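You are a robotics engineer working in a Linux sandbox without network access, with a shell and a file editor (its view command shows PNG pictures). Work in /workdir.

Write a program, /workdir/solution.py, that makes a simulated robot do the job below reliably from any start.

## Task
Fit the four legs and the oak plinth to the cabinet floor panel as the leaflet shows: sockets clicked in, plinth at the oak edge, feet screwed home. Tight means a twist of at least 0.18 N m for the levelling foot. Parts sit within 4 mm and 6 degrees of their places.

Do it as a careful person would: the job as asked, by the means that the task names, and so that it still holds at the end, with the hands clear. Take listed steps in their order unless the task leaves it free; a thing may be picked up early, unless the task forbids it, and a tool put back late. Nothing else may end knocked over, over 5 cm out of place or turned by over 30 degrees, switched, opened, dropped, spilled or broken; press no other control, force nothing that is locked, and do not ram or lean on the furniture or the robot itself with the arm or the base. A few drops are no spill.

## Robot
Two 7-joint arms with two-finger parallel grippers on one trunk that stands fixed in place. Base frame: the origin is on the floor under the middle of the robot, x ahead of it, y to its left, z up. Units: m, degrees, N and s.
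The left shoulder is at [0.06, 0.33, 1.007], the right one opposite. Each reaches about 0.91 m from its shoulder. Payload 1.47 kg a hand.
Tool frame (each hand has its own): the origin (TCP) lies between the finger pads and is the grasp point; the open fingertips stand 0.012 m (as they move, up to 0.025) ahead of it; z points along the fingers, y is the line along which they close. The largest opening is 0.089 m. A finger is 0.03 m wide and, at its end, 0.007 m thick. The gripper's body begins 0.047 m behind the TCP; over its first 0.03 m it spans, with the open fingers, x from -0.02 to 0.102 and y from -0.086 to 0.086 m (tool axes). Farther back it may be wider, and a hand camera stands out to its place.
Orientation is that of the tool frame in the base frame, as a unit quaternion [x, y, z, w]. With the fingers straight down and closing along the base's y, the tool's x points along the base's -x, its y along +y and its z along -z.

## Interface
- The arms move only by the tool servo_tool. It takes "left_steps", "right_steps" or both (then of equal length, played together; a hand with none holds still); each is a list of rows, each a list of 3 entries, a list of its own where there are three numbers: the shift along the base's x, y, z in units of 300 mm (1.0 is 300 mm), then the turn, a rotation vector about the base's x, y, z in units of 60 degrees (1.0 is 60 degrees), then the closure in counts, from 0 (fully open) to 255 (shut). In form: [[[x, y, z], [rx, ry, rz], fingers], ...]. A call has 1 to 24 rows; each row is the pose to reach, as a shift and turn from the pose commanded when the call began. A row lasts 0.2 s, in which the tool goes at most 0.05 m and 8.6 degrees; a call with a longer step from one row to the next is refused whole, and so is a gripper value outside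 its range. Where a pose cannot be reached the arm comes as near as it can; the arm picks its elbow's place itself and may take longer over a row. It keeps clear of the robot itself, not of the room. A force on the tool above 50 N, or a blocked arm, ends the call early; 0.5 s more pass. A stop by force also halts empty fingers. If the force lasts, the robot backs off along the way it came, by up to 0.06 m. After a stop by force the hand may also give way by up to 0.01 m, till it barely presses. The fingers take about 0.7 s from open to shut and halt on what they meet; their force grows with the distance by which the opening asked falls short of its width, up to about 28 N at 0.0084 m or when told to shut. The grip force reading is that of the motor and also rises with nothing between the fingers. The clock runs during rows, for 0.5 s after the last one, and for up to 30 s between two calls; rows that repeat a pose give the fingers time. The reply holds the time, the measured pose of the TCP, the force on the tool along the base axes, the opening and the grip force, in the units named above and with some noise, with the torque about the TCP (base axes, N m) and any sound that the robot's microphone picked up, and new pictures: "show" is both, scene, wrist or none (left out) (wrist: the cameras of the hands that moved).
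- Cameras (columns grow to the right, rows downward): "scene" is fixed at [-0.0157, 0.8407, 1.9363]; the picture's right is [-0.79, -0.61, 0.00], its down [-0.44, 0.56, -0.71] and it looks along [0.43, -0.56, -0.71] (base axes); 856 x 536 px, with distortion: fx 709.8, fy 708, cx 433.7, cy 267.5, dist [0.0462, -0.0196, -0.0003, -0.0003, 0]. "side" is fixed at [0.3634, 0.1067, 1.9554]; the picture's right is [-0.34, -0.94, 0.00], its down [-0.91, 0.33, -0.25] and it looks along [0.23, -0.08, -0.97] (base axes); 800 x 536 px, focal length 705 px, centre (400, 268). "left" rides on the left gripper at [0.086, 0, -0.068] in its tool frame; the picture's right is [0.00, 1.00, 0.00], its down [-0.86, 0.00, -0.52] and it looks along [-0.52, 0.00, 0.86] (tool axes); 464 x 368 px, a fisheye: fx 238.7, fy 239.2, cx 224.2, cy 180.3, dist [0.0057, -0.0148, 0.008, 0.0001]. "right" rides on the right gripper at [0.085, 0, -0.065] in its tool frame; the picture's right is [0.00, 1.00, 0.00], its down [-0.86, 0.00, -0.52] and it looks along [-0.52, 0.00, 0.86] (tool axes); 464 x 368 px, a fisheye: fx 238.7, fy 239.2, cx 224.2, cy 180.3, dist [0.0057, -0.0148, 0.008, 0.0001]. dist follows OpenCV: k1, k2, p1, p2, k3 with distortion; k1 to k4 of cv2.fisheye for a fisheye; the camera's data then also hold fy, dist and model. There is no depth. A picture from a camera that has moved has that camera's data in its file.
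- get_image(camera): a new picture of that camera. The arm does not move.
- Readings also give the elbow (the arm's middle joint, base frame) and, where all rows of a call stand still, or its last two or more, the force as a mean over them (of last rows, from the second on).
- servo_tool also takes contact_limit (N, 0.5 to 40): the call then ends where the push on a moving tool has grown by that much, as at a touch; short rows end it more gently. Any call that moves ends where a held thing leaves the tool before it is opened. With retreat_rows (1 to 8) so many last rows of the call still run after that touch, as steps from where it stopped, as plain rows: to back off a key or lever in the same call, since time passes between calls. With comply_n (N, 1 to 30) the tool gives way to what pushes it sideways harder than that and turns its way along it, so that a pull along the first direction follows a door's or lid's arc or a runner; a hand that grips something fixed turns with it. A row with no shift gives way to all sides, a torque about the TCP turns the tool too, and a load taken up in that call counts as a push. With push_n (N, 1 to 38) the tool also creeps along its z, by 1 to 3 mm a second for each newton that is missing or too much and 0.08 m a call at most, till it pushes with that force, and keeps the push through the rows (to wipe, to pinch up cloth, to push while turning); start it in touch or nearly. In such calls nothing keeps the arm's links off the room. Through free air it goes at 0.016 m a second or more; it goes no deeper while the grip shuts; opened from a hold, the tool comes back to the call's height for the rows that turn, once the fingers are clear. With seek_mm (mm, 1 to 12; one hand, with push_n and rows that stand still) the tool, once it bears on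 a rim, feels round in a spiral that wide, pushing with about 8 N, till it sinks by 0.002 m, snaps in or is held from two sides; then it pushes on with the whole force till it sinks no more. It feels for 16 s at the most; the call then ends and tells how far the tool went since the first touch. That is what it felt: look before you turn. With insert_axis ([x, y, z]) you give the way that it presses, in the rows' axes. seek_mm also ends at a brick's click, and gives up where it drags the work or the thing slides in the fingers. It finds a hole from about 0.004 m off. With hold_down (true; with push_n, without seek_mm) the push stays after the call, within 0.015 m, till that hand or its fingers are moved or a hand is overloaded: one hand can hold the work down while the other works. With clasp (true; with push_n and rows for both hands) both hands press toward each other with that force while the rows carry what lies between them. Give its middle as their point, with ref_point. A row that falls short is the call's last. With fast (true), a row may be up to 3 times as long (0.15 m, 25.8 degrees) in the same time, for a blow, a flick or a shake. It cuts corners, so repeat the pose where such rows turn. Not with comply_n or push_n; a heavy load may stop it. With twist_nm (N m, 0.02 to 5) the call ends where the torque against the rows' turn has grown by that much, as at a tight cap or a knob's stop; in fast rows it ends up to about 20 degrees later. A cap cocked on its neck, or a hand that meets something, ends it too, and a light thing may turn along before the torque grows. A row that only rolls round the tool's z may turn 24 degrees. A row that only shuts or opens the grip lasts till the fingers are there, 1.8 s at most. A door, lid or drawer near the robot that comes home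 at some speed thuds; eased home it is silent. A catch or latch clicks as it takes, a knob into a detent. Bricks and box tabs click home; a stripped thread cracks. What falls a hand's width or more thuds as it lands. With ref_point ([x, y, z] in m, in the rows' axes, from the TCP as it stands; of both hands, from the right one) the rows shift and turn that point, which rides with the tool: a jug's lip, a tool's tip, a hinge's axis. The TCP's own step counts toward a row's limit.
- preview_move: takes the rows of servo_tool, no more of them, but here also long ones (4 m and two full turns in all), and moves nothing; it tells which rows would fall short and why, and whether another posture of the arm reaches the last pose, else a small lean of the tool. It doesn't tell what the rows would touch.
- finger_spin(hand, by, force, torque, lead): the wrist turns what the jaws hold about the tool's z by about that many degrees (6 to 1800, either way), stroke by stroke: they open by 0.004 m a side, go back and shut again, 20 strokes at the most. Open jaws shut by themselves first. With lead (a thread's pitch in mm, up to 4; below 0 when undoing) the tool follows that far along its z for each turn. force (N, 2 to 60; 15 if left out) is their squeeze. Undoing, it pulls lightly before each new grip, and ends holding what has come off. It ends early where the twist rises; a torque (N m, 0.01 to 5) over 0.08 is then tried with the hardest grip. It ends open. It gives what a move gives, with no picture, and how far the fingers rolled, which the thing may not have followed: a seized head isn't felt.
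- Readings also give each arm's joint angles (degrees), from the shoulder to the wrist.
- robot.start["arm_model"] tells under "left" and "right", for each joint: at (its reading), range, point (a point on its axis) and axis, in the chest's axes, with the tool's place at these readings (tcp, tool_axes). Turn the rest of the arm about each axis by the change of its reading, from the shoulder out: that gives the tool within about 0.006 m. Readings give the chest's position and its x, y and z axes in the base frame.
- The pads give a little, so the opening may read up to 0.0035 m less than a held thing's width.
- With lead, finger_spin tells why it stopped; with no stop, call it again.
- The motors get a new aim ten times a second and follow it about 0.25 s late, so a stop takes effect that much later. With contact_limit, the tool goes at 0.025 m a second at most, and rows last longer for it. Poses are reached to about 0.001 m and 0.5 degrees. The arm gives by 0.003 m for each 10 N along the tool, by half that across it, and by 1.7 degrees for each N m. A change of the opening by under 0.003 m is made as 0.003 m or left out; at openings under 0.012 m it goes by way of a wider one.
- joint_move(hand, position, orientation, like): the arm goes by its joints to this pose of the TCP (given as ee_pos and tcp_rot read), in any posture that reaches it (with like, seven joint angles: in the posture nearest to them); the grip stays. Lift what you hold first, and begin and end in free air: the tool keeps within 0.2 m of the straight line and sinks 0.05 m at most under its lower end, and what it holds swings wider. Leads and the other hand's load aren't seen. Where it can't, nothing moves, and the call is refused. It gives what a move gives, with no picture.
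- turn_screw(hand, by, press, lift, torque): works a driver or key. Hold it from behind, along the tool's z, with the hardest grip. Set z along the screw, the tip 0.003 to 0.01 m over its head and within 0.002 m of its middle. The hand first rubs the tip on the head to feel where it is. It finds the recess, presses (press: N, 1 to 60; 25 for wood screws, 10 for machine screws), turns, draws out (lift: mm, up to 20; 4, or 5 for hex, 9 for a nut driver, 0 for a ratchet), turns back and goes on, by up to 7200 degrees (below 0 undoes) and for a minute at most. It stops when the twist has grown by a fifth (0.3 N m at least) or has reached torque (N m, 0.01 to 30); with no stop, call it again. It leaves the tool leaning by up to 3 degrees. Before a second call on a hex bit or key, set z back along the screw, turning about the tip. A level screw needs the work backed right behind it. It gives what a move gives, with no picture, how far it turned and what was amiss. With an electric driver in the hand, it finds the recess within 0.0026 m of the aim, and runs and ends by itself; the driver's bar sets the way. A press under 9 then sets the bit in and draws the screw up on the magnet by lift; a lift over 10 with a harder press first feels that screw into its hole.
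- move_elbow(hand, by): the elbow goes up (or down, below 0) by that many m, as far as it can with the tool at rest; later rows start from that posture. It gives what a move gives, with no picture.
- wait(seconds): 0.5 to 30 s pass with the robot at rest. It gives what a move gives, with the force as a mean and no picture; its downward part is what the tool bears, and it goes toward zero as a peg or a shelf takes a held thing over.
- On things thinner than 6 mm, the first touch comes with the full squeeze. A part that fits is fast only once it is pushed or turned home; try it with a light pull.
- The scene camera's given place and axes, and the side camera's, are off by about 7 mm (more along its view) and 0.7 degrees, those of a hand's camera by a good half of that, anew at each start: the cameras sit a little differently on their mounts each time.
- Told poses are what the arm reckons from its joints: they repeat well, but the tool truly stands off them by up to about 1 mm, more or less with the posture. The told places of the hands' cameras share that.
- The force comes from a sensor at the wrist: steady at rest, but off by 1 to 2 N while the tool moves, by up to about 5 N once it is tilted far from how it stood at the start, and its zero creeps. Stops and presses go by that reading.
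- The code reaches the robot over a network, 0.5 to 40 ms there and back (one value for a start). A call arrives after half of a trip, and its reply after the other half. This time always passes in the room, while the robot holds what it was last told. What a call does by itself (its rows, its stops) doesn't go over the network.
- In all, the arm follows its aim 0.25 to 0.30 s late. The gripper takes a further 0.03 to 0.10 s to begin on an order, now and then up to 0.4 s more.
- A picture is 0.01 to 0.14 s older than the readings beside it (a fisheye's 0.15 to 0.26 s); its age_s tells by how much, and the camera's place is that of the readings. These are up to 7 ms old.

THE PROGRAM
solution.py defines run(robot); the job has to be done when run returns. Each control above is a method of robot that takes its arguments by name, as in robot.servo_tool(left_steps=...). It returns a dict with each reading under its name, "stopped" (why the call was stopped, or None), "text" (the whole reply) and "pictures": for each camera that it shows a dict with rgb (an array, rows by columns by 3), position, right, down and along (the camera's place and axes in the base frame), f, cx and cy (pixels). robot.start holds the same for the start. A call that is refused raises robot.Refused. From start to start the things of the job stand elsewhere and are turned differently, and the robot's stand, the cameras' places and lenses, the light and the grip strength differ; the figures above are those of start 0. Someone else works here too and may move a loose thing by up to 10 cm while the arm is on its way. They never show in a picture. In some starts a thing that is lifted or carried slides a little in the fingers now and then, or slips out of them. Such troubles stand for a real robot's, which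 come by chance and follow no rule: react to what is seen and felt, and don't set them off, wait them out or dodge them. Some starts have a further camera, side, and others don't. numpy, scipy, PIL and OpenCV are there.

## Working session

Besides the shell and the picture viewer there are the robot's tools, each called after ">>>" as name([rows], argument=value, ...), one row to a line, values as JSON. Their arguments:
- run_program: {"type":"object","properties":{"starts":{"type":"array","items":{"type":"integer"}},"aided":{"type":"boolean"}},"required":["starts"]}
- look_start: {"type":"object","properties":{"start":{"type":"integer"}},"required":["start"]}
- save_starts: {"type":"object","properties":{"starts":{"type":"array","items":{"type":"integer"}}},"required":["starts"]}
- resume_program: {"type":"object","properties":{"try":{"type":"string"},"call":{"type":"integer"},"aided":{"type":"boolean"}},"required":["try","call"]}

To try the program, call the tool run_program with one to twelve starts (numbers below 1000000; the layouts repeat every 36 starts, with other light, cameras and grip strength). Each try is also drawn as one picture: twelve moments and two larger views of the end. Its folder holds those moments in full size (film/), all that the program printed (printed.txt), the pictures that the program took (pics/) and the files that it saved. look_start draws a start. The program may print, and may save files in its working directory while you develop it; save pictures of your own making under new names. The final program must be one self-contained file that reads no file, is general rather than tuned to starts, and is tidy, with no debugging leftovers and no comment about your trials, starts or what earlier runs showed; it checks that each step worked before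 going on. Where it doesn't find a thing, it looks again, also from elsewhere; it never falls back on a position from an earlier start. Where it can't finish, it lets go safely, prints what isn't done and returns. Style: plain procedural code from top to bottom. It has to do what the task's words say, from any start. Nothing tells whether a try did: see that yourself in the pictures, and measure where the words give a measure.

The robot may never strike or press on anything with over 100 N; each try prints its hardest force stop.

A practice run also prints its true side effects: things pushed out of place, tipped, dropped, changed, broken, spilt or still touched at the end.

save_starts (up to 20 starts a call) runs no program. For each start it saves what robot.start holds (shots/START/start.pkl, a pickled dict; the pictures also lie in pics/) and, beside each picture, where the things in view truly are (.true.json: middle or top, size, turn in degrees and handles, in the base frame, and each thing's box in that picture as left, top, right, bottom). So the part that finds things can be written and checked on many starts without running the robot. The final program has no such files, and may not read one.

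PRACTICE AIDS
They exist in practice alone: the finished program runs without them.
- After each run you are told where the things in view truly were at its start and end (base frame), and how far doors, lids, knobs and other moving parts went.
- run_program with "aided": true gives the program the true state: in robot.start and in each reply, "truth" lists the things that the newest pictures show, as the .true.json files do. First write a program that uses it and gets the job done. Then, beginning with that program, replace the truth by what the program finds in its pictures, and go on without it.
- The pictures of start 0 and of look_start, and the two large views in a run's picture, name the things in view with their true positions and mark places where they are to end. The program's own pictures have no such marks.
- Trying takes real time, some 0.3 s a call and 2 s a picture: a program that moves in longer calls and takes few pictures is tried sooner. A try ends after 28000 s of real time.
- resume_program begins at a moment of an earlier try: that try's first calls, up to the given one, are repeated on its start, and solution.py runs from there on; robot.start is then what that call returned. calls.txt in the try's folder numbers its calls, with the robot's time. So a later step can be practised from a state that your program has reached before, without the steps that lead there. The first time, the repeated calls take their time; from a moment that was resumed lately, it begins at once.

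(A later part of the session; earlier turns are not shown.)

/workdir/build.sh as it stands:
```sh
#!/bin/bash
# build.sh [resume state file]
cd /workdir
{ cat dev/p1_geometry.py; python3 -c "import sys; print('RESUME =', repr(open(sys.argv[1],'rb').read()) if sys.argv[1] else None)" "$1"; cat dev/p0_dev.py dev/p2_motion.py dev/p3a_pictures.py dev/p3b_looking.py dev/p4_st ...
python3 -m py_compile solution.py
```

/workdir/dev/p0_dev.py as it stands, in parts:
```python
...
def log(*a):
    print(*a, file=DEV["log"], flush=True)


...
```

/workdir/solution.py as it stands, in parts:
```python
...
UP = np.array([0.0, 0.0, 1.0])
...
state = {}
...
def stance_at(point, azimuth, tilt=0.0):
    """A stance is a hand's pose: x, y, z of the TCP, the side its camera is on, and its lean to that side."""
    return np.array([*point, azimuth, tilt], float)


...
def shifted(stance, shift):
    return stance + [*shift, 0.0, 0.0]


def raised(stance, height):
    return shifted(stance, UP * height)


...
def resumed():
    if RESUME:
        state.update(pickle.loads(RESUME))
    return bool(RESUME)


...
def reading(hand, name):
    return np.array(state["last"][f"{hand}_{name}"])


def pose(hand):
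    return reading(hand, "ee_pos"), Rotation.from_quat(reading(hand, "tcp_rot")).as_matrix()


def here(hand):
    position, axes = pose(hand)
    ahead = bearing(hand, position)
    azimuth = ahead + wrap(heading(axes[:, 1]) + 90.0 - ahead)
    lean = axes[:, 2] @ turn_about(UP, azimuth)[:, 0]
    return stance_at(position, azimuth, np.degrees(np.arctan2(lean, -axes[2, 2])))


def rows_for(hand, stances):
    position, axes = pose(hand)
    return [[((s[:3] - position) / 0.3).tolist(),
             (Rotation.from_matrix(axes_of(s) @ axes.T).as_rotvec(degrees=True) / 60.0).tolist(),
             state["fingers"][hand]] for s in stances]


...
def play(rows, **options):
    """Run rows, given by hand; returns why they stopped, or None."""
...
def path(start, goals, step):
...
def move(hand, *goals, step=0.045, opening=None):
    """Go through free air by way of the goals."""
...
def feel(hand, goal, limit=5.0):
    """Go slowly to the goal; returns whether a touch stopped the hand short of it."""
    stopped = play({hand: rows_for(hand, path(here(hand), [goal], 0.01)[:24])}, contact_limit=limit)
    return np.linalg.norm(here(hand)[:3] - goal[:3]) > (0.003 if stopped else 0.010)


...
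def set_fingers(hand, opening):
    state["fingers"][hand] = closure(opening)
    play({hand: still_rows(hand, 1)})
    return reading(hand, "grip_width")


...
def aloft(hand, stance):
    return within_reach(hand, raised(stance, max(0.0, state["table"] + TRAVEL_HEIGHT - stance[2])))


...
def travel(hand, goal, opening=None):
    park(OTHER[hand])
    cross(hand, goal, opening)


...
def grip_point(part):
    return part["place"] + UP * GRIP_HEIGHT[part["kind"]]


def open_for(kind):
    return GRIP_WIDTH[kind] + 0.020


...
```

```bash
cd /workdir && for s in 100 107 102; do echo == $s; grep -B9 -A2 TROUBLE runs/018_start$s/log.txt | cut -c1-250; grep TILTED runs/018_start$s/log.txt | head -3; done
```

```text
== 100
  #215 t=349.7 R n=12 [0.7150 -0.4459 0.9006 0.3 -0.1] F [-0.1, 0.4, -0.4] Tz 0.0 w 0.0356 g 0.1   ['stops so far: 1'] q 9 48 -33 64 26 75 -22
  #216 t=350.7 R n=1 [0.7144 -0.4463 0.8643 -0.2 -0.1] F [-0.4, 0.0, -0.4] Tz -0.02 w 0.0356 g 0.0   ['stops so far: 1'] q 10 49 -33 68 26 70 -22
  #218 picture 36 right part
SEEN part plinth [ 0.7147 -0.4461  0.7484] 89.9 145 0.95 err [-0.3  0.9  0.4] -0.1
  #219 t=354.7 R n=6 [0.7150 -0.4459 0.8097 -0.2 -0.1] F [-0.4, -0.1, 0.1] Tz 0.0 w 0.0356 g 0.1 cont=5.0  ['stops so far: 1'] q 9 53 -31 70 27 64 -23
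  #221 picture 37 right part
SEEN part plinth [ 0.7142 -0.4459  0.7484] 89.8 63 0.97 err [-0.8  1.1  0.4] -0.2
  #222 t=357.1 R n=1 [0.7151 -0.4456 0.8099 -0.2 -0.1] F [0.2, 0.7, 0.1] Tz 0.06 w 0.016 g 28.1   ['stops so far: 1'] q 9 53 -31 70 27 64 -23
  #223 t=358.5 R n=5 [0.7142 -0.4468 0.8870 -0.3 0.1] F [-0.2, 0.1, -0.5] Tz 0.0 w 0.0 g 22.7  STOP row 5 (right hand): the held thing left the tool ['stops so far: 1'] q 8 48 -32 66 24 72 -21
TROUBLE the plinth slipped out of the right hand
  #224 t=359.5 R n=1 [0.7143 -0.4466 0.8875 -0.3 0.1] F [-0.1, 0.0, -0.4] Tz 0.0 w 0.014 g 0.0   ['stops so far: 1'] q 8 48 -32 66 24 72 -21
  #225 t=360.7 R n=3 [0.7139 -0.4468 0.9598 -0.3 0.0] F [-0.1, 0.1, -0.4] Tz 0.0 w 0.014 g 0.1   ['stops so far: 1'] q 6 46 -31 56 22 83 -19
== 107
  #214 t=337.5 R n=12 [0.7138 -0.4453 0.9008 0.1 -0.0] F [0.0, 0.9, 0.1] Tz 0.0 w 0.0364 g 0.1    q 10 48 -34 65 25 74 -22
  #215 t=338.4 R n=1 [0.7134 -0.4452 0.8648 0.1 0.1] F [-0.1, 1.1, -0.9] Tz 0.0 w 0.0364 g 0.1    q 11 50 -35 68 28 70 -24
  #217 picture 36 right part
SEEN part plinth [ 0.7132 -0.4461  0.7486] 89.8 167 0.98 err [-1.8  0.9  0.6] -0.2
  #218 t=342.4 R n=6 [0.7128 -0.4463 0.8099 -0.5 -0.0] F [0.0, 0.8, 0.4] Tz 0.0 w 0.0364 g 0.1 cont=5.0   q 11 53 -33 71 30 64 -24
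  #220 picture 37 right part
SEEN part plinth [ 0.713  -0.4462  0.7486] 89.9 82 0.90 err [-2.   0.8  0.6] -0.1
  #221 t=344.7 R n=1 [0.7132 -0.4461 0.8103 -0.3 0.1] F [-0.2, 1.3, 0.4] Tz 0.08 w 0.016 g 27.8    q 11 53 -33 71 30 64 -24
  #222 t=346.6 R n=5 [0.7135 -0.4469 0.9015 -0.3 -0.2] F [-0.1, 0.8, 0.0] Tz 0.0 w 0.0 g 20.9  STOP row 5 (right hand): the held thing left the tool  q 10 48 -34 64 26 75 -22
TROUBLE the plinth slipped out of the right hand
  #223 t=347.6 R n=1 [0.7135 -0.4469 0.9014 -0.3 -0.2] F [0.0, 0.7, 0.1] Tz 0.01 w 0.0139 g 0.0    q 10 48 -34 64 26 75 -22
  #224 t=348.8 R n=3 [0.7133 -0.4472 0.9596 -0.5 -0.3] F [0.0, 0.6, -0.4] Tz 0.0 w 0.0139 g 0.1    q 7 47 -34 55 24 84 -20
--
inserted foot off [-0.0002 -0.     -0.0009  0.4052  0.2258] False
  #315 t=477.2 R n=1 [0.6927 -0.1124 0.8877 19.5 -0.0] F [0.7, 0.5, 0.0] Tz 0.0 w 0.0733 g 0.1    q 31 47 -21 64 16 72 -8
  #316 t=478.3 R n=3 [0.6924 -0.1114 0.9470 19.3 -0.2] F [0.4, 0.4, -0.2] Tz -0.01 w 0.0733 g 0.0    q 30 46 -20 55 15 81 -7
CHECKPOINT 12 316
PLAN foot 2 right [ 0.8669 -0.2997  0.7786  2.1504 32.    ] [ 0.6953  0.0785  0.8896 32.7491 32.    ]
  #317 t=481.6 R n=12 [0.8664 -0.3004 0.8390 2.0 32.0] F [0.1, 0.5, -0.6] Tz -0.06 w 0.0733 g 0.0    q 14 60 -20 61 27 30 -14
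  #318 t=482.4 R n=1 [0.8676 -0.2990 0.8089 2.4 32.1] F [0.1, 0.6, -0.6] Tz -0.06 w 0.0733 g 0.1    q 12 64 -18 60 28 28 -15
  #320 picture 54 right part
SEEN part foot [ 0.8669 -0.2997  0.7406] 0.0 0 0.00 err [59.9 48.3  0.6] 0.0
TROUBLE the foot is not seen where it was
  #321 t=484.3 L n=1 [0.5804 0.4296 1.0070 10.8 -0.2] F [-0.3, -0.2, 0.4] Tz 0.0 w 0.0884 g 0.1    q -7 10 -4 97 0 72 -0
  #322 t=487.1 R n=7 [0.8679 -0.2986 0.9594 2.5 31.9] F [0.1, 0.4, 0.3] Tz -0.05 w 0.0733 g 0.0    q 13 54 -21 53 23 44 -10
== 102
  #369 t=693.8 L n=23 [0.5946 0.1219 0.9606 -72.7 23.4] F [0.0, -1.4, 0.0] Tz 0.02 w 0.0445 g 0.1   ['stops so far: 1'] q 5 12 11 109 23 48 -71
  #370 t=695.9 L n=8 [0.5999 0.1343 0.9478 -119.9 29.9] F [0.1, -1.2, 0.1] Tz -0.04 w 0.0445 g 0.1   ['stops so far: 1'] q -3 30 16 84 21 78 -115
  #371 t=698.0 L n=8 [0.6012 0.1341 0.9285 -120.1 88.0] F [0.3, -2.3, 0.6] Tz -0.23 w 0.0445 g 0.0   ['stops so far: 1'] q -19 64 28 62 49 106 -122
  #372 t=699.1 L n=2 [0.6008 0.1345 0.8577 -120.1 88.0] F [0.0, -2.0, 0.2] Tz -0.15 w 0.0445 g 0.1   ['stops so far: 1'] q -17 73 27 58 46 105 -126
  #373 t=700.9 L n=3 [0.6007 0.1345 0.8286 -120.0 88.0] F [0.5, -2.3, 0.7] Tz -0.24 w 0.0445 g 0.1 cont=5.0  ['stops so far: 1'] q -16 77 26 54 45 105 -128
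  #374 t=703.4 L n=6 [0.5765 0.0930 0.8263 -120.0 87.8] F [1.1, 1.6, 1.2] Tz -0.33 w 0.0447 g 1.1 cont=5.0  ['stops so far: 1'] q -14 70 25 67 48 99 -132
  #375 t=704.4 L n=2 [0.5762 0.0919 0.8264 -119.5 88.3] F [1.6, 2.4, 1.0] Tz -0.34 w 0.0447 g 1.2   ['stops so far: 1'] q -14 70 25 67 48 98 -132
  #376 t=705.3 L n=2 [0.5760 0.0908 0.8266 -120.3 87.9] F [1.3, 2.9, 1.2] Tz -0.34 w 0.0447 g 1.3   ['stops so far: 1'] q -14 71 25 66 48 99 -132
  #377 t=706.8 L n=1 [0.5758 0.0905 0.8266 -120.4 87.6] F [1.4, 1.9, 0.4] Tz -0.12 w 0.0395 g 27.8   ['stops so far: 1'] q -14 70 25 67 48 99 -132
TROUBLE the fingers did not close on the tube
  #378 t=708.1 L n=1 [0.5760 0.0905 0.8265 -120.4 87.7] F [0.7, -2.4, 0.4] Tz -0.2 w 0.0533 g 0.0   ['stops so far: 1'] q -14 71 25 66 48 99 -132
  #379 t=708.9 R n=1 [0.5803 -0.4296 1.0067 -10.6 0.4] F [0.1, -0.4, -0.4] Tz 0.0 w 0.0663 g 0.1   ['stops so far: 1'] q -10 10 -1 98 0 72 -0
```

```bash
cd /workdir && cat > tmp/slips.py <<'EOF'
import sys,re,glob
for d in sys.argv[1:]:
    L=open(d+'/log.txt').read().split('\n'); out=[]; bias=None
    for l in L:
        if l.startswith('SEEN panel') and 'err' in l and bias is None:
            bias=float(re.findall(r'[-\d.]+',l.split('err')[1])[2])
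        if l.startswith('PLAN'): p=l.split(); out.append(p[1][0]+p[3][0].upper())
        if l.startswith('INHAND'):
            v=[float(x) for x in re.findall(r'-?\d+\.?\d*',l)]; out[-1]+=' %.0f'%(v[2]+bias)+('t%d'%v[3] if v[3]>1 else '')
        if l.startswith('inserted'):
            v=[float(x) for x in re.findall(r'-?\d+\.\d*',l)]; out[-1]+='/%.0f'%(1000*v[2])
        if l.startswith('TROUBLE') and out: out[-1]+=' !'+('OUT' if 'slipped' in l else 'moved' if 'not seen' in l else 'x')
    print(d[5:],' | '.join(out))
EOF
python3 tmp/slips.py runs/017* runs/018*; grep -B6 "TROUBLE" runs/018_start104/log.txt | tail -7 | cut -c1-220; cat runs/018_start104/calls.txt | sed -n '232,238p' | cut -c1-300
```

```text
017_start5 sL 0/-6 | sL 0/-2 | sL 0/-2 | sL 0/-1 | tL 0/-0 | tR 1/1 | tL 0/0 | tR 0/1 | pR -0/0 | fR -0/1 | fR 0/1 | fR 0/0 | fR -0/1
017_start54 sL -0/-2 | sL -0/-0 | sL -0/-0 | sL -0/-0 | tR -0/2 | tL 0/-1 | tL -3/4 | tL 0/0 | pR -6/6 !x | pR 0/1 | fR 0/-0 | fR 0/0 | fR -0/1 | fR !moved | fR -2/2
017_start65 sL -0/-5 | sL -0/-1 | sL 0/-0 | sL 0/-0 | tL -0/0 | tL 0/-0 | tL -1/0 | tR -0/0 | pR 0/0 | fR 1/1 | fR 0/1 | fR 1/-1 | fR 0/1
017_start8 sL -0/-0 | sL 0/-0 | sL 0/0 | sR 0/0 | tL 0/0 | tR 0/-0 | tR 0/0 | tL -0/-0 | pR -0/7 !x | pR -0/0 | fR -0/-0 | fR 0/1 | fR 0/0 | fR 0/1 !x !x !x
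018_start100 sL -0/-5 | sL 0/-2 | sL -0/-0 | sR 0/0 | tL 0/-0 | tL 0/-0 | tR -0/-0 | tL -0/0 | pR !OUT | pR -0/1 | fR -0/0 | fR 0/1 | fR 0/1 | fR 0/0
018_start102 sL -0/-2 | sL -0/-1 | sR -1/0 | sL -0/0 | tL 0/0 | tR -0/0 | tR -0/0 | tR 0/0 | pR -1/0 | fR -0/-0 | fR -0/0 | fR 1/0 | fR 0/0 !x
018_start104 sL -0/-5 | sL 0/-2 | sL 0/-0 | sR 0/-1 | tL -0/-0 | tL -0/0 | tR 0/1 | tR 0/4 | pR 1/0 | fR !OUT | fR !OUT | fR !OUT
018_start105 sL 1/-5 | sL -0/-0 | sL 1/-1 | sR 0/0 | tL 0/0 | tR 0/0 | tR 0/1 | tL 0/1 | pR -0/-0 | fR 1/0 | fR -0/1 | fR 0/-0 | fR 0/0
018_start106 sL 0/-5 | sL 0/0 | sL 0/-0 | sR 0/-1 | tL -0/0 | tR 0/0 | tR -1/0 | tL -0/1 | pR 0/-1 | fR 0/0 | fR 1/0 | fR 1/0 | fR 1/0
018_start107 sL 0/-5 | sL -1/-1 | sL 0/-0 | sR 0/-0 | tL -0/1 | tR -1/-0 | tR -0/-0 | tR -0/1 | pR !OUT | pR 1/-0 | fR 1/-0 | fR 0/1 | fR -0/-1 | fR !moved | fR 1/-0
018_start108 sL 1/-5 | sL 0/-0 | sL 0/-0 | sR -0/-0 | tR 0/-0 | tL -0/-0 | tR 0/0 | tL 0/0 | pR -0/-0 | fR 0/1 | fR 0/0 | fR 0/-0 | fR 0/0
018_start109 sL 0/-5 | sL 0/-2 | sL 0/-2 | sR -0/-0 | tL 0/0 | tL 0/0 | tR 0/0 | tL -0/1 | pR 0/0 | fR 0/0 | fR -0/0 | fR -0/1 | fR -2t3/3
TILTED foot [ 0.547 -0.355  0.74 ] 180
TILTED foot [ 0.715 -0.391  0.746] 67
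SEEN part foot [ 0.663  -0.3103  0.7404] 0.0 43 1.00 err [-1.  -1.3  0.4] 0.0
  #346 t=517.4 R n=1 [0.6642 -0.3099 0.7781 2.2 -0.5] F [0.5, 0.4, -0.5] Tz -0.01 w 0.0528 g 27.5    q 7 39 -6 94 5 48 -3
  #347 t=518.9 R n=4 [0.6632 -0.3104 0.8379 2.1 0.2] F [0.6, 0.0, -0.6] Tz 0.0 w 0.0528 g 27.5    q 7 33 -6 93 5 54 -3
  #348 t=520.2 R n=15 [0.6631 -0.3102 0.9605 2.2 0.2] F [0.5, 0.7, -0.4] Tz -0.01 w 0.0 g 17.0  STOP row 4 (right hand): the held thing left the tool ['heard: thud'] q 7 27 -7 82 3 71 -2
TROUBLE the foot slipped out of the right hand
232 361.5 s wait
233 361.5 s get_image
234 364.0 s servo_tool
235 365.3 s servo_tool
236 366.8 s servo_tool
237 367.7 s servo_tool
238 368.5 s servo_tool
```

View /workdir/runs/018_start104/film.png

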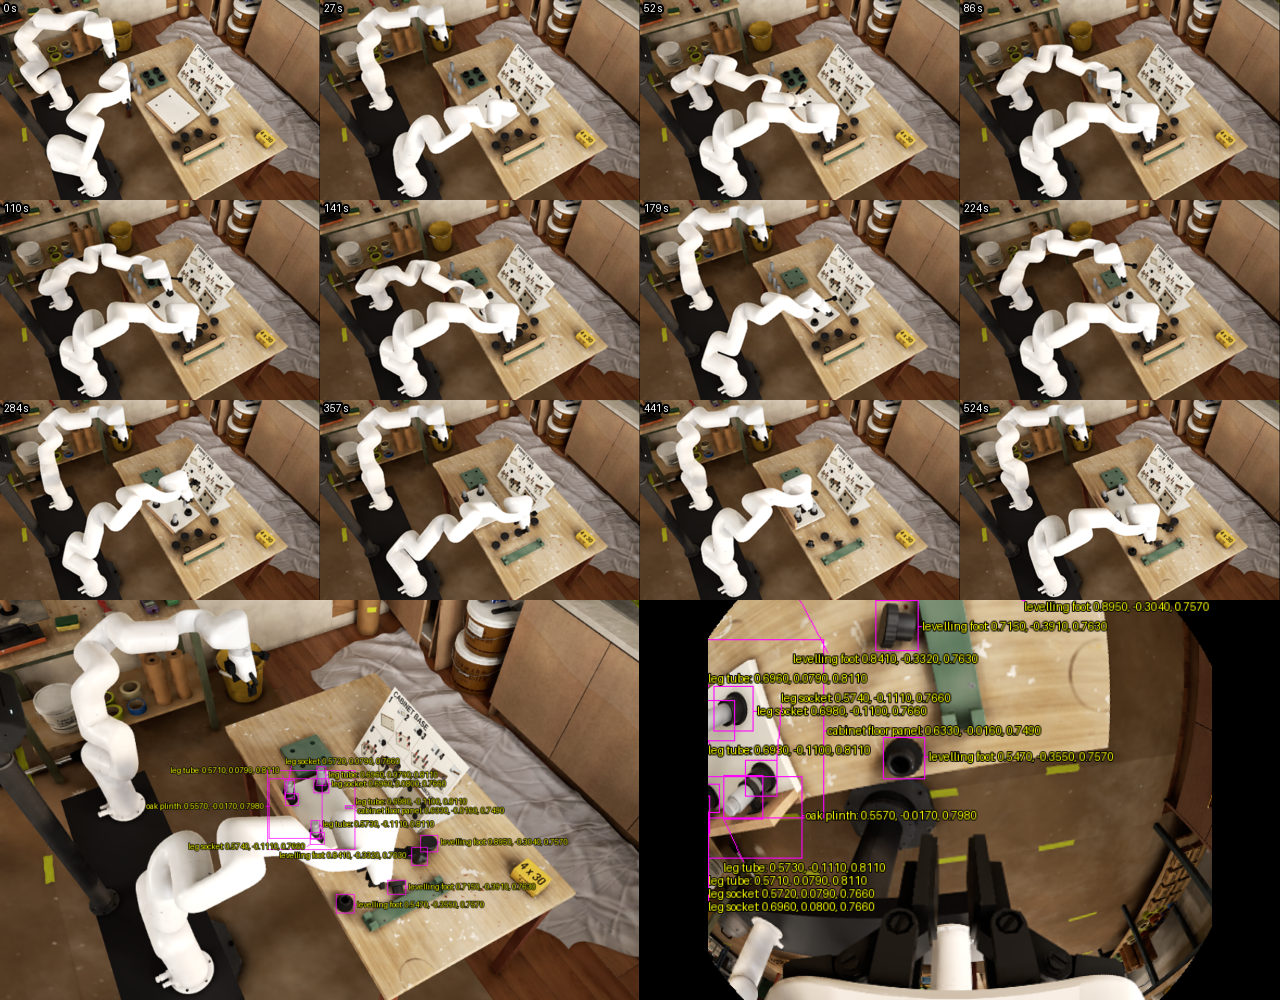

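```bash
cd /workdir && ls runs/018_start104/state_9* && cat > dev/x_slip.py <<'EOF'


def watch(hand, tag):
    r = state["robot"].get_image(camera=hand)
    p = pose(hand)[0]
    c = [t for t in r["truth"] if "foot" in t["name"]]
    t = min(c, key=lambda t: np.linalg.norm(np.array(t["centre"]) - p)) if c else None
    log("WATCH", tag, "t=%.1f" % state["last"]["time"], "z=%.3f" % p[2], "w", reading(hand, "grip_width"), t and (np.round(1000 * (np.array(t["centre"]) - p), 1), t["tilt"]))


def run(robot):
    state.update({"robot": robot, "last": robot.start, "hand points": {}})
    resumed()
    hand = "right"
    feet = sorted([p for p in state["loose"] if p["kind"] == "foot"], key=lambda p: abs(p["place"][0] - 0.755))
    for k, part in enumerate(feet[:3]):
        g = stance_at(grip_point(part) - UP * (0.012 if k == 1 else 0.0), 0, 0)
        travel(hand, raised(g, 0.06), open_for("foot"))
        feel(hand, g)
        set_fingers(hand, 0.0)
        watch(hand, "grip%d" % k)
        hs = [0.005, 0.01, 0.02, 0.03, 0.03, 0.03, 0.04, 0.05, 0.06, 0.07, 0.08, 0.10, 0.12, 0.14, 0.16, 0.18, 0.18, 0.18]
        for h in hs:
            play({hand: rows_for(hand, [raised(g, h)])})
            watch(hand, "h=%.3f" % h)
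            if reading(hand, "grip_width") < 0.04:
                break
        else:
            move(hand, raised(g, 0.02))
            feel(hand, g)
        set_fingers(hand, open_for("foot"))
        move(hand, raised(g, 0.1))
EOF
./build.sh runs/018_start104/state_9_226.pkl && cat dev/x_slip.py >> solution.py && python3 -m py_compile solution.py
```

```text
runs/018_start104/state_9_226.pkl
runs/018_start104/state_9_281.pkl
runs/018_start104/state_9_336.pkl
```

>>> resume_program(try="018_start104", call=226, aided=true)

```text
start 104: the program crashed; ended at 401 s after 70 calls; force stops 0; side effects: none; picture: runs/019_start104/film.png
truly, at the start (base frame, m): cabinet floor panel middle [0.699, -0.081, 0.749], turned -78.0 degrees; leg tube middle [0.567, 0.161, 0.787], turned -84.0 degrees; leg tube middle [0.567, 0.226, 0.787], turned -83.0 degrees; leg tube middle [0.558, 0.297, 0.787], turned -111.0 degrees; leg tube middle [0.615, 0.388, 0.787], turned -58.0 degrees; oak plinth middle [0.715, -0.419, 0.788], turned 0.0 degrees; leg socket middle [0.682, 0.283, 0.766], turned -90.0 degrees; levelling foot middle [0.583, -0.336, 0.757], turned -98.0 degrees; leg socket middle [0.682, 0.197, 0.766], turned -90.0 degrees; levelling foot middle [0.664, -0.309, 0.757], turned -77.0 degrees; leg socket middle [0.768, 0.283, 0.766], turned -90.0 degrees; levelling foot middle [0.757, -0.326, 0.757], turned -93.0 degrees; leg socket middle [0.768, 0.197, 0.766], turned -90.0 degrees; levelling foot middle [0.895, -0.304, 0.757], turned -99.0 degrees
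truly, at the end (base frame, m): cabinet floor panel middle [0.633, -0.016, 0.749], turned -89.0 degrees; leg tube middle [0.698, -0.11, 0.811], turned -121.0 degrees; leg tube middle [0.573, -0.111, 0.811], turned -139.0 degrees; leg tube middle [0.571, 0.079, 0.811], turned -117.0 degrees; leg tube middle [0.696, 0.079, 0.811], turned -100.0 degrees; oak plinth middle [0.557, -0.017, 0.798], turned -89.0 degrees; leg socket middle [0.572, 0.079, 0.766], turned -131.0 degrees; levelling foot middle [0.583, -0.336, 0.757], turned -98.0 degrees; leg socket middle [0.698, -0.11, 0.766], turned -148.0 degrees; levelling foot middle [0.666, -0.31, 0.757], turned -75.0 degrees; leg socket middle [0.574, -0.111, 0.766], turned -139.0 degrees; levelling foot middle [0.737, -0.267, 0.757], turned 134.0 degrees; leg socket middle [0.696, 0.08, 0.766], turned -115.0 degrees; levelling foot middle [0.895, -0.304, 0.757], turned -99.0 degrees; leaflet middle [0.987, -0.032, 0.873], turned -90.0 degrees
Traceback (most recent call last):
  File "solution.py", line 1249, in run
    travel(hand, raised(g, 0.06), open_for("foot"))
    ~~~~~~^^^^^^^^^^^^^^^^^^^^^^^^^^^^^^^^^^^^^^^^^
  File "solution.py", line 422, in travel
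    cross(hand, goal, opening)
    ~~~~~^^^^^^^^^^^^^^^^^^^^^
  File "solution.py", line 405, in cross
    move(hand, aloft(hand, here(hand)), aloft(hand, goal), goal, opening=opening)
    ~~~~^^^^^^^^^^^^^^^^^^^^^^^^^^^^^^^^^^^^^^^^^^^^^^^^^^^^^^^^^^^^^^^^^^^^^^^^^
  File "solution.py", line 333, in move
    raise Trouble(f"the {hand} hand did not get through: {stopped or 'out of reach'}")
<run_path>.Trouble: the right hand did not get through: out of reach
```

```bash
cd /workdir && grep WATCH runs/019_start104/log.txt; tail -5 runs/019_start104/log.txt | cut -c1-200
```

```text
WATCH grip0 t=361.7 z=0.778 w 0.0537 (array([  0.8,  -0.6, -21.3]), 0)
WATCH h=0.005 t=362.6 z=0.781 w 0.0537 (array([  0.7,   0. , -20.4]), 1)
WATCH h=0.010 t=363.3 z=0.789 w 0.0537 (array([  1.2,   0.2, -21.5]), 0)
WATCH h=0.020 t=364.1 z=0.797 w 0.0537 (array([  0.4,   0. , -20.5]), 1)
WATCH h=0.030 t=364.8 z=0.809 w 0.0537 (array([  1.1,   0.2, -20.7]), 0)
WATCH h=0.030 t=365.6 z=0.809 w 0.0537 (array([  1. ,   0.5, -20.9]), 0)
WATCH h=0.030 t=366.4 z=0.809 w 0.0537 (array([  0.9,  -0.2, -20.9]), 0)
WATCH h=0.040 t=367.1 z=0.818 w 0.0537 (array([  1. ,   0.5, -21. ]), 1)
WATCH h=0.050 t=367.9 z=0.828 w 0.0524 (array([ -3.6,   1.8, -67.9]), 7)
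WATCH h=0.060 t=368.6 z=0.837 w 0.0 (array([-18.6,  58.7, -79.5]), 180)
WATCH grip1 t=379.2 z=0.767 w 0.0519 (array([  1.8,   0.1, -10. ]), 0)
WATCH h=0.005 t=379.9 z=0.771 w 0.0519 (array([ 2.3,  0.1, -9.5]), 0)
WATCH h=0.010 t=380.7 z=0.776 w 0.0519 (array([ 1.8, -0.3, -9.2]), 0)
WATCH h=0.020 t=381.4 z=0.787 w 0.0519 (array([ 1.7, -0.7, -9.7]), 0)
WATCH h=0.030 t=382.2 z=0.796 w 0.0519 (array([ 2.3,  0.5, -9.6]), 0)
WATCH h=0.030 t=382.9 z=0.797 w 0.0519 (array([ 1.6,  0.5, -9.8]), 0)
WATCH h=0.030 t=383.7 z=0.797 w 0.0519 (array([ 1.7, -0.4, -9.7]), 0)
WATCH h=0.040 t=384.4 z=0.806 w 0.0519 (array([ 2.1, -0.3, -9.9]), 0)
WATCH h=0.050 t=385.2 z=0.817 w 0.0519 (array([ 1.4, -0.7, -9.7]), 0)
WATCH h=0.060 t=386.1 z=0.827 w 0.0519 (array([ 1.5,  0.1, -9.6]), 0)
WATCH h=0.070 t=386.8 z=0.836 w 0.0519 (array([  1.8,  -0.3, -10. ]), 0)
WATCH h=0.080 t=387.6 z=0.847 w 0.0519 (array([ 2.3,  0.4, -9.9]), 0)
WATCH h=0.100 t=388.5 z=0.866 w 0.0519 (array([  1.8,  -0.4, -10. ]), 1)
WATCH h=0.120 t=389.4 z=0.887 w 0.0519 (array([ 1.5, -0.4, -9.8]), 0)
WATCH h=0.140 t=390.1 z=0.905 w 0.0519 (array([ 1.7,  0. , -9.3]), 0)
WATCH h=0.160 t=390.9 z=0.926 w 0.0519 (array([  2.4,   0. , -14.4]), 0)
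WATCH h=0.180 t=391.6 z=0.947 w 0.0519 (array([  1.7,   0.4, -13.5]), 0)
WATCH h=0.180 t=392.4 z=0.947 w 0.0519 (array([  2.3,  -0.5, -14.4]), 1)
WATCH h=0.180 t=393.1 z=0.946 w 0.0519 (array([  2. ,   0.4, -14. ]), 0)
  #37 t=395.9 R n=2 [0.6634 -0.3097 0.7774 0.1 -0.1] F [-0.2, 0.4, 0.2] Tz 0.0 w 0.0519 g 28.3 cont=5.0 STOP row 2 (right hand): touch  q 26 43 -29 93 25 50 -14
  #38 t=396.9 R n=1 [0.6633 -0.3097 0.7772 0.1 -0.1] F [-0.3, 0.5, -0.2] Tz -0.01 w 0.0737 g 0.1    q 26 43 -29 93 25 50 -14
  #39 t=397.8 R n=2 [0.6624 -0.3100 0.8663 0.0 0.2] F [-0.2, 0.3, -1.1] Tz -0.01 w 0.0737 g 0.0    q 27 35 -32 91 20 60 -11
  #40 t=400.1 R n=12 [0.7572 -0.3083 0.9454 0.0 -0.0] F [0.1, 0.5, -0.6] Tz -0.01 w 0.0737 g 0.1   ['right hand out of reach, approached as far as the arm can: row 8 (row 8: the arm is stretc'] q 7 63
  #41 t=400.8 R n=1 [0.7571 -0.3083 0.9458 0.0 -0.0] F [-0.3, 0.6, -0.4] Tz -0.01 w 0.0737 g 0.1    q 7 63 -23 24 20 94 -2
```

```bash
cd /workdir && cat > dev/x_slip.py <<'EOF'


def watch(hand, tag):
    r = state["robot"].get_image(camera=hand)
    p = pose(hand)[0]
    c = [t for t in r["truth"] if "foot" in t["name"]]
    t = min(c, key=lambda t: np.linalg.norm(np.array(t["centre"]) - p)) if c else None
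    log("WATCH", tag, "t=%.1f" % state["last"]["time"], "z=%.3f" % p[2], "w", reading(hand, "grip_width"), t and (np.round(1000 * (np.array(t["centre"]) - p), 1), t["tilt"]))
    return c


def run(robot):
    state.update({"robot": robot, "last": robot.start, "hand points": {}})
    resumed()
    hand = "right"
    for k in range(10):
        travel(hand, stance_at([0.68, -0.32, 0.95], 0, 10), open_for("foot"))
        c = [t for t in watch(hand, "look") if t["tilt"] < 3 and 0.55 < t["centre"][0] < 0.79 and t["centre"][1] < -0.22]
        if not c:
            return
        c.sort(key=lambda t: -t["centre"][0])
        g = stance_at(np.array(c[k % len(c)]["centre"]) + UP * (0.021 - DEPTH), 0, 0)
        move(hand, raised(g, 0.06), raised(g, 0.02))
        feel(hand, g)
        set_fingers(hand, 0.0)
        watch(hand, "GRIP%d" % k)
        top = aloft(hand, g)
        for goal in (raised(g, 0.06), top, shifted(top, [-0.05, 0.05, 0]), top, raised(g, 0.06), raised(g, 0.015)):
            play({hand: rows_for(hand, path(here(hand), [goal], 0.045))})
            watch(hand, "")
            if reading(hand, "grip_width") < 0.04:
                break
        else:
            feel(hand, g)
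        set_fingers(hand, open_for("foot"))
        move(hand, aloft(hand, here(hand)))
EOF
./build.sh runs/018_start104/state_9_226.pkl && echo "DEPTH = 0.012" >> solution.py && cat dev/x_slip.py >> solution.py && python3 -m py_compile solution.py
```

```text
(no output)
```

>>> resume_program(try="018_start104", call=226, aided=true)

```text
start 104: the program ran to its end; ended at 536 s after 213 calls; force stops 0; side effects: none; picture: runs/020_start104/film.png
truly, at the start (base frame, m): cabinet floor panel middle [0.699, -0.081, 0.749], turned -78.0 degrees; leg tube middle [0.567, 0.161, 0.787], turned -84.0 degrees; leg tube middle [0.567, 0.226, 0.787], turned -83.0 degrees; leg tube middle [0.558, 0.297, 0.787], turned -111.0 degrees; leg tube middle [0.615, 0.388, 0.787], turned -58.0 degrees; oak plinth middle [0.715, -0.419, 0.788], turned 0.0 degrees; leg socket middle [0.682, 0.283, 0.766], turned -90.0 degrees; levelling foot middle [0.583, -0.336, 0.757], turned -98.0 degrees; leg socket middle [0.682, 0.197, 0.766], turned -90.0 degrees; levelling foot middle [0.664, -0.309, 0.757], turned -77.0 degrees; leg socket middle [0.768, 0.283, 0.766], turned -90.0 degrees; levelling foot middle [0.757, -0.326, 0.757], turned -93.0 degrees; leg socket middle [0.768, 0.197, 0.766], turned -90.0 degrees; levelling foot middle [0.895, -0.304, 0.757], turned -99.0 degrees
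truly, at the end (base frame, m): cabinet floor panel middle [0.633, -0.016, 0.749], turned -89.0 degrees; leg tube middle [0.698, -0.11, 0.811], turned -121.0 degrees; leg tube middle [0.573, -0.111, 0.811], turned -139.0 degrees; leg tube middle [0.571, 0.079, 0.811], turned -117.0 degrees; leg tube middle [0.696, 0.079, 0.811], turned -100.0 degrees; oak plinth middle [0.557, -0.017, 0.798], turned -89.0 degrees; leg socket middle [0.572, 0.079, 0.766], turned -131.0 degrees; levelling foot middle [0.58, -0.335, 0.757], turned -99.0 degrees; leg socket middle [0.698, -0.11, 0.766], turned -148.0 degrees; levelling foot middle [0.664, -0.309, 0.757], turned -76.0 degrees; leg socket middle [0.574, -0.111, 0.766], turned -139.0 degrees; levelling foot middle [0.757, -0.325, 0.757], turned -94.0 degrees; leg socket middle [0.696, 0.08, 0.766], turned -115.0 degrees; levelling foot middle [0.895, -0.304, 0.757], turned -99.0 degrees; leaflet middle [0.987, -0.032, 0.873], turned -90.0 degrees
```

```bash
cd /workdir; grep WATCH runs/020_start104/log.txt | grep -v look | sed 's/array//; s/WATCH//' | tr -s ' ' 
```

```text
 GRIP0 t=361.2 z=0.767 w 0.0537 (([-0.1, -0.2, -9.6]), 0)
 t=362.1 z=0.825 w 0.0537 (([-0.9, 0.2, -9.7]), 1)
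 t=364.3 z=0.960 w 0.0537 (([-0.4, 0.2, -9.8]), 0)
 t=365.4 z=0.960 w 0.0537 (([-0.9, 0.2, -9.1]), 1)
 t=367.1 z=0.962 w 0.0537 (([-0.6, 0.4, -9.5]), 0)
 t=368.5 z=0.827 w 0.0537 (([-0.4, -0.4, -8.7]), 1)
 t=369.6 z=0.781 w 0.0537 (([-0.9, 0.1, -9.2]), 0)
 GRIP1 t=379.3 z=0.767 w 0.0519 (([ -0.8, -0.3, -10.2]), 0)
 t=380.4 z=0.826 w 0.0519 (([-0.3, -0.5, -9.5]), 0)
 t=381.6 z=0.960 w 0.0519 (([-0.8, 0.4, -9.9]), 0)
 t=382.5 z=0.960 w 0.0519 (([-0.9, -0.1, -9.4]), 0)
 t=383.6 z=0.960 w 0.0519 (([-0.4, -0.5, -9.3]), 0)
 t=384.9 z=0.827 w 0.0519 (([-1.1, 0.4, -9.5]), 0)
 t=386.0 z=0.781 w 0.0519 (([-0.8, -0.5, -9.7]), 0)
 GRIP2 t=395.7 z=0.766 w 0.0532 (([ 0. , -0.2, -8.8]), 0)
 t=396.6 z=0.825 w 0.0532 (([-0.3, -0.4, -8. ]), 0)
 t=398.0 z=0.961 w 0.0532 (([-0.2, -0.1, -8.4]), 0)
 t=398.9 z=0.960 w 0.0532 (([-1.1, 0.2, -9. ]), 0)
 t=399.9 z=0.960 w 0.0532 (([-0.9, -0.2, -8.4]), 0)
 t=401.0 z=0.827 w 0.0532 (([-0.8, 0.3, -8.6]), 0)
 t=402.0 z=0.781 w 0.0532 (([-0.4, 0.6, -8.3]), 0)
 GRIP3 t=413.0 z=0.767 w 0.0537 (([ 0.4, 0.1, -9.7]), 0)
 t=414.0 z=0.825 w 0.0537 (([-0.3, 0.3, -9.5]), 0)
 t=415.5 z=0.962 w 0.0537 (([ 0.4, 0.2, -9.5]), 0)
 t=416.4 z=0.960 w 0.0537 (([-0.3, 0.3, -9.7]), 1)
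 t=417.6 z=0.961 w 0.0537 (([ 0.4, 0.5, -9.6]), 0)
 t=419.1 z=0.826 w 0.0537 (([ 0.4, 0.3, -9.7]), 0)
 t=420.6 z=0.783 w 0.0537 (([-0.2, 0.1, -8.9]), 0)
 GRIP4 t=432.6 z=0.766 w 0.0519 (([ 0.6, 0.4, -8.8]), 0)
 t=433.6 z=0.826 w 0.0519 (([ 0.4, 0.3, -8.9]), 0)
 t=435.5 z=0.960 w 0.0519 (([ 0.2, -0.2, -8.9]), 1)
 t=436.6 z=0.961 w 0.0519 (([ 0.4, 0.3, -8.9]), 0)
 t=438.3 z=0.961 w 0.0519 (([ 0.7, 0.4, -8.4]), 0)
 t=439.8 z=0.826 w 0.0519 (([ 0.1, 0.6, -8.7]), 0)
 t=440.8 z=0.781 w 0.0519 (([ 0.4, 0. , -8.8]), 0)
 GRIP5 t=450.6 z=0.766 w 0.0528 (([ 0.1, -0.5, -9.3]), 0)
 t=451.6 z=0.825 w 0.0528 (([-0.1, -0.1, -8.3]), 0)
 t=452.9 z=0.960 w 0.0528 (([-0.1, -0.5, -9. ]), 0)
 t=454.0 z=0.961 w 0.0528 (([-0.5, 0.3, -8.9]), 0)
 t=455.1 z=0.960 w 0.0528 (([-0.3, -0.2, -9.1]), 0)
 t=456.4 z=0.827 w 0.0528 (([-0.3, 0. , -8.6]), 0)
 t=457.4 z=0.781 w 0.0528 (([ 0.3, -0.5, -8.8]), 0)
 GRIP6 t=469.0 z=0.765 w 0.0537 (([ 0.1, -0.3, -8.5]), 0)
 t=470.1 z=0.826 w 0.0537 (([ 0.4, 0.2, -8.2]), 1)
 t=472.0 z=0.959 w 0.0537 (([-0.2, -0.4, -8.9]), 1)
 t=473.7 z=0.962 w 0.0537 (([-0.5, 0.5, -8.6]), 0)
 t=474.8 z=0.960 w 0.0537 (([-0.4, 0.2, -8.4]), 0)
 t=476.3 z=0.827 w 0.0537 (([ 0.1, 0.4, -8.6]), 0)
 t=477.2 z=0.780 w 0.0537 (([ 0. , -0.1, -8.5]), 0)
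 GRIP7 t=488.4 z=0.766 w 0.0519 (([ 0.4, -0.2, -8.1]), 0)
 t=489.5 z=0.826 w 0.0519 (([ 0.5, -0.3, -8.2]), 0)
 t=491.4 z=0.960 w 0.0519 (([ 1.1, 0.3, -8.8]), 0)
 t=492.6 z=0.960 w 0.0519 (([ 0.8, 0.3, -7.9]), 0)
 t=493.5 z=0.962 w 0.0519 (([ 0.1, -0.2, -8.6]), 0)
 t=494.9 z=0.826 w 0.0519 (([ 0.7, 0.2, -7.9]), 0)
 t=496.4 z=0.781 w 0.0519 (([ 0.8, -0.3, -8.5]), 0)
 GRIP8 t=508.3 z=0.766 w 0.0528 (([-1. , -0.4, -8.6]), 0)
 t=509.2 z=0.826 w 0.0528 (([-0.6, -0.4, -8.1]), 0)
 t=510.6 z=0.961 w 0.0528 (([-0.3, -0.3, -8.7]), 0)
 t=511.5 z=0.960 w 0.0528 (([-1.5, 0.1, -8.3]), 0)
 t=512.6 z=0.960 w 0.0528 (([-0.7, -0.7, -8.1]), 0)
 t=513.9 z=0.826 w 0.0528 (([-1.1, 0.1, -8.4]), 0)
 t=514.9 z=0.781 w 0.0528 (([-1. , -0.1, -8.4]), 0)
 GRIP9 t=525.5 z=0.766 w 0.0537 (([ 0.4, 0.2, -8.9]), 0)
 t=526.5 z=0.825 w 0.0537 (([ 0.2, -0.3, -9. ]), 0)
 t=527.8 z=0.961 w 0.0537 (([ 0. , -0.1, -9. ]), 0)
 t=528.9 z=0.961 w 0.0537 (([-0.1, 0. , -8.6]), 0)
 t=530.0 z=0.960 w 0.0537 (([ 0.4, -0.4, -9. ]), 0)
 t=531.2 z=0.830 w 0.0537 (([ 0.7, 0. , -8.5]), 0)
 t=532.1 z=0.777 w 0.0537 (([-0.2, -0.4, -8.2]), 0)
```

```bash
cd /workdir && ./build.sh runs/018_start104/state_9_226.pkl && echo "DEPTH = 0.0" >> solution.py && cat dev/x_slip.py >> solution.py && python3 -m py_compile solution.py
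```

```text
(no output)
```

>>> resume_program(try="018_start104", call=226, aided=true)

```text
start 104: the program ran to its end; ended at 534 s after 212 calls; force stops 0; side effects: none; picture: runs/021_start104/film.png
truly, at the start (base frame, m): cabinet floor panel middle [0.699, -0.081, 0.749], turned -78.0 degrees; leg tube middle [0.567, 0.161, 0.787], turned -84.0 degrees; leg tube middle [0.567, 0.226, 0.787], turned -83.0 degrees; leg tube middle [0.558, 0.297, 0.787], turned -111.0 degrees; leg tube middle [0.615, 0.388, 0.787], turned -58.0 degrees; oak plinth middle [0.715, -0.419, 0.788], turned 0.0 degrees; leg socket middle [0.682, 0.283, 0.766], turned -90.0 degrees; levelling foot middle [0.583, -0.336, 0.757], turned -98.0 degrees; leg socket middle [0.682, 0.197, 0.766], turned -90.0 degrees; levelling foot middle [0.664, -0.309, 0.757], turned -77.0 degrees; leg socket middle [0.768, 0.283, 0.766], turned -90.0 degrees; levelling foot middle [0.757, -0.326, 0.757], turned -93.0 degrees; leg socket middle [0.768, 0.197, 0.766], turned -90.0 degrees; levelling foot middle [0.895, -0.304, 0.757], turned -99.0 degrees
truly, at the end (base frame, m): cabinet floor panel middle [0.633, -0.016, 0.749], turned -89.0 degrees; leg tube middle [0.698, -0.11, 0.811], turned -121.0 degrees; leg tube middle [0.573, -0.111, 0.811], turned -139.0 degrees; leg tube middle [0.571, 0.079, 0.811], turned -117.0 degrees; leg tube middle [0.696, 0.079, 0.811], turned -100.0 degrees; oak plinth middle [0.557, -0.017, 0.798], turned -89.0 degrees; leg socket middle [0.572, 0.079, 0.766], turned -131.0 degrees; levelling foot middle [0.586, -0.336, 0.757], turned -105.0 degrees; leg socket middle [0.698, -0.11, 0.766], turned -148.0 degrees; levelling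 foot middle [0.665, -0.308, 0.757], turned -75.0 degrees; leg socket middle [0.574, -0.111, 0.766], turned -139.0 degrees; levelling foot middle [0.757, -0.326, 0.757], turned -93.0 degrees; leg socket middle [0.696, 0.08, 0.766], turned -115.0 degrees; levelling foot middle [0.895, -0.304, 0.757], turned -99.0 degrees; leaflet middle [0.987, -0.032, 0.873], turned -90.0 degrees
```

```bash
cd /workdir; grep WATCH runs/021_start104/log.txt | grep -v look | sed 's/array//; s/WATCH//' | tr -s ' ' | awk '{ if ($1 ~ /GRIP/) printf "\n"; printf "%s |", $0 }' | sed 's/z=0\.//g; s/w 0\.0//g; s/[(),]//g'
```

```text
 GRIP0 t=361.2 777 537 [ -0.3 0.1 -19.8] 0 | t=362.2 838 537 [ -1.  0.5 -20. ] 0 | t=364.1 959 537 [ -1.  -0.1 -19.1] 0 | t=365.2 960 537 [ -0.8 0.3 -19.2] 0 | t=366.9 962 537 [ -0.7 0.4 -19.6] 0 | t=368.2 838 537 [ -1.4 0.  -20.5] 0 | t=368.9 798 537 [ -0.5 0.6 -20.2] 0 |
 GRIP1 t=379.7 779 524 [ 0.2 0.  -21.7] 0 | t=380.6 838 524 [ 0.7 0.1 -21.6] 0 | t=381.8 960 519 [ 0.2 -0.2 -27.1] 0 | t=382.8 960 519 [ -0.3 -0.5 -27.2] 1 | t=383.8 961 519 [ 0.4 0.1 -27.5] 0 | t=385.1 838 519 [ 0.6 -0.1 -27.3] 0 | t=386.1 793 519 [ 0.3 -0.2 -27.1] 0 |
 GRIP2 t=395.7 778 532 [ -0.4 0.1 -21.3] 0 | t=396.7 837 532 [ -0.5 0.1 -20.7] 0 | t=397.8 961 532 [ -0.6 0.6 -20.3] 1 | t=398.9 960 532 [ -1.  -0.4 -21.2] 1 | t=400.1 960 532 [ -1.2 -0.6 -21.4] 0 | t=401.4 838 532 [ -1.1 -0.2 -20.8] 0 | t=402.3 793 532 [ -0.7 0.2 -21. ] 0 |
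 GRIP3 t=412.7 778 537 [ -0.6 -0.3 -21.4] 0 | t=414.4 836 537 [ -0.1 -0.2 -21.5] 1 | t=415.7 961 537 [ -0.3 0.4 -20.9] 0 | t=416.8 960 537 [ -0.8 0.1 -21.2] 0 | t=417.8 960 537 [ -0.4 -0.3 -21.3] 0 | t=419.7 839 537 [ 0.3 0.6 -21.3] 0 | t=421.4 792 537 [ -0.2 0.  -21.4] 0 |
 GRIP4 t=431.2 778 519 [ 0.4 0.5 -21.3] 0 | t=432.4 838 519 [ 1.1 -0.1 -21.4] 0 | t=433.5 959 519 [ 0.4 -0.6 -21. ] 0 | t=434.5 961 519 [ 0.  0.2 -20.9] 0 | t=435.4 961 519 [ 0.7 -0.1 -21.2] 1 | t=436.7 837 519 [ 0.2 0.  -21.3] 0 | t=437.5 796 519 [ 0.2 0.3 -21.2] 0 |
 GRIP5 t=447.8 777 532 [ 0.3 -0.4 -19.8] 0 | t=448.9 838 532 [ 1.1 -0.1 -19.3] 0 | t=450.0 959 528 [ 0.5 -0.1 -24.2] 4 | t=451.5 961 519 [ 4.1 0.2 -23.1] 0 | t=452.4 960 519 [ 4.1 -0.3 -23.4] 0 | t=453.7 838 519 [ 3.9 -0.5 -23.1] 0 | t=454.7 793 519 [ 4.2 0.4 -23.4] 0 |
 GRIP6 t=465.5 778 537 [ 0.7 0.  -20.6] 0 | t=466.4 838 537 [ 1.  0.1 -20.7] 0 | t=467.7 961 537 [ 0.5 0.1 -19.9] 0 | t=468.8 960 537 [ 0.5 -0.2 -20.2] 0 | t=469.9 960 537 [ 0.9 0.1 -20.2] 0 | t=471.8 839 537 [ 1.  0.  -20.5] 0 | t=472.8 793 537 [ 1.5 -0.2 -20.1] 1 |
 GRIP7 t=486.1 777 519 [ 0.6 -0.2 -20.5] 0 | t=487.2 838 519 [ 0.4 -0.1 -19.9] 0 | t=488.4 960 519 [ -0.2 -0.2 -20.1] 0 | t=489.4 960 519 [ 0.8 -0.4 -19.7] 1 | t=490.3 962 519 [ 0.1 -0.5 -20.6] 0 | t=491.6 837 519 [ 0.4 0.  -20.2] 0 | t=493.1 794 519 [ 0.  0.  -20.3] 0 |
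 GRIP8 t=503.7 778 519 [ -0.5 0.1 -21. ] 0 | t=504.6 838 519 [ -1.1 0.4 -20.9] 0 | t=505.8 961 519 [ -1.  0.5 -20.7] 0 | t=506.8 961 519 [ -0.5 -0.1 -20.7] 0 | t=507.7 960 519 [ -0.8 0.1 -20.7] 0 | t=509.0 839 519 [ -1.3 0.2 -20.9] 0 | t=510.0 793 519 [ -1.3 -0.5 -21. ] 0 |
 GRIP9 t=521.0 778 537 [ 0.4 0.  -20.9] 0 | t=522.1 839 537 [ 1.  0.4 -20.5] 1 | t=523.5 960 537 [ 1.1 -0.3 -20. ] 1 | t=524.5 960 537 [ 0.5 -0.2 -20. ] 0 | t=525.6 961 537 [ 1.1 -0.2 -20.1] 0 | t=527.6 839 537 [ 1.  -0.5 -20.8] 0 | t=529.3 792 537 [ 1.1 -0.7 -21. ] 0 |
```

```bash
cd /workdir && grep -E "SEEN panel" runs/018_start102/log.txt | sed -n '1p;$p' | cut -c1-120; for d in runs/017_start* runs/018_start*; do echo -n "${d:5} zerr $(grep -E 'SEEN panel' $d/log.txt | tail -1 | sed 's/.*err//')  holds: "; grep -E "^  #[0-9]+ t=[0-9.]+ [LR] n=1 .* 8[78]\.[0-9]\] .* g 2[0-9]" $d/log.txt | sed -E 's/.*\[([-0-9. ]+)\] F.* w ([0-9.]+) .*/\1 \2/' | awk '{printf "%s(%s) ", $3,$6}'; echo; done; cat tmp/planall.py
```

```text
SEEN panel panel [ 0.7316 -0.0763  0.758 ] -15.5 1867 1.00 err [-1.4 -2.3 -0. ] -0.5
SEEN panel panel [ 0.6293 -0.0169  0.758 ] 0.8 965 0.99 err [-0.7 -1.9 -0. ] -0.2
017_start5 zerr  [ 0.2 -0.6  0.3] 0.1  holds: 0.8263(0.0295) 0.8268(0.0295) 0.8268(0.0292) 0.8267(0.0295) 
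017_start54 zerr  [-0.  -0.6  0.6] -0.5  holds: 0.8272(0.0293) 0.8272(0.0296) 0.8269(0.0296) 0.8273(0.0296) 
017_start65 zerr  [-0.2  0.1  0. ] -0.6  holds: 0.8266(0.0296) 0.8263(0.0296) 0.8265(0.0293) 0.8273(0.0296) 
017_start8 zerr  [ 0.3 -0.2  1.1] -0.3  holds: 0.8271(0.0297) 0.8274(0.0297) 
018_start100 zerr  [ 0.3 -0.2  0.4] -0.4  holds: 0.8272(0.0296) 0.8270(0.0293) 0.8269(0.0296) 0.8268(0.0296) 
018_start102 zerr  [-0.7 -1.9 -0. ] -0.2  holds: 0.8266(0.0395) 0.8265(0.0296) 0.8263(0.0296) 0.8267(0.0296) 0.8264(0.0296) 
018_start104 zerr  [-1.  -0.3  0.4] -0.5  holds: 
018_start105 zerr  [1.3 0.2 0.5] -0.4  holds: 0.8276(0.0291) 0.8272(0.0295) 0.8266(0.0295) 0.8270(0.0301) 
018_start106 zerr  [ 1.1 -2.   0.6] -0.3  holds: 0.8269(0.0296) 0.8269(0.0293) 0.8267(0.0293) 0.8269(0.03) 
018_start107 zerr  [-1.9 -1.3  0.6] 0.4  holds: 0.8271(0.0292) 0.8270(0.0299) 0.8265(0.0296) 0.8274(0.0299) 
018_start108 zerr  [ 0.2 -0.2  0.2] 0.3  holds: 0.8268(0.0296) 0.8264(0.0293) 0.8262(0.0296) 0.8267(0.0296) 
018_start109 zerr  [-0.6  0.6  0.3] 0.3  holds: 0.8273(0.0297) 0.8271(0.0297) 0.8269(0.0292) 0.8260(0.03) 
from vis import *
log=lambda *a:None
for s in map(int,sys.argv[1:]) if sys.argv[1:] else range(36):
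    reset(); state['table']=0.74
    T=[t for f in glob.glob(f'/workdir/shots/{s}/pics/*.true.json') for t in json.load(open(f))['things']]
    for t in true_things([{'truth':T}]):
        if t['kind']=='panel': state['panel']=t
        else: state['loose'].append(t)
    note_fixtures(); o='%2d '%s; t0=time.time()
    for kind,n in WANTED.items():
        for k in range(n):
            plan=None if kind=='plinth' else plan_carry(kind)
            if not plan:
                c=plan_slide(); state['panel']=moved_panel(c); o+=' S%s'%fmt([*(1000*(state['panel']['place'][:2]-WORK_PLACE)),panel_turn()]).replace('  ',' '); plan=plan_carry(kind)
            if not plan: o+=' NONE'; break
            part,leg,h,g,pc=plan
            o+=' %d%s%02d/%02d'%(leg,h[0].upper(),g[4],1000*min(clearance(g,open_for(kind),obstacles(part)),clearance(pc,open_for(kind),obstacles(but_leg=leg))))
            state['loose']=[p for p in state['loose'] if p is not part]; state['fitted'].append((kind,leg))
    if 'NONE' in o or o.count('S')>1 or s<3 or 'S[ 0.0 0.0 0.0]' not in o.replace('-0.0',' 0.0').replace('  ',' '): print(o,'%.1fs'%(time.time()-t0))
```

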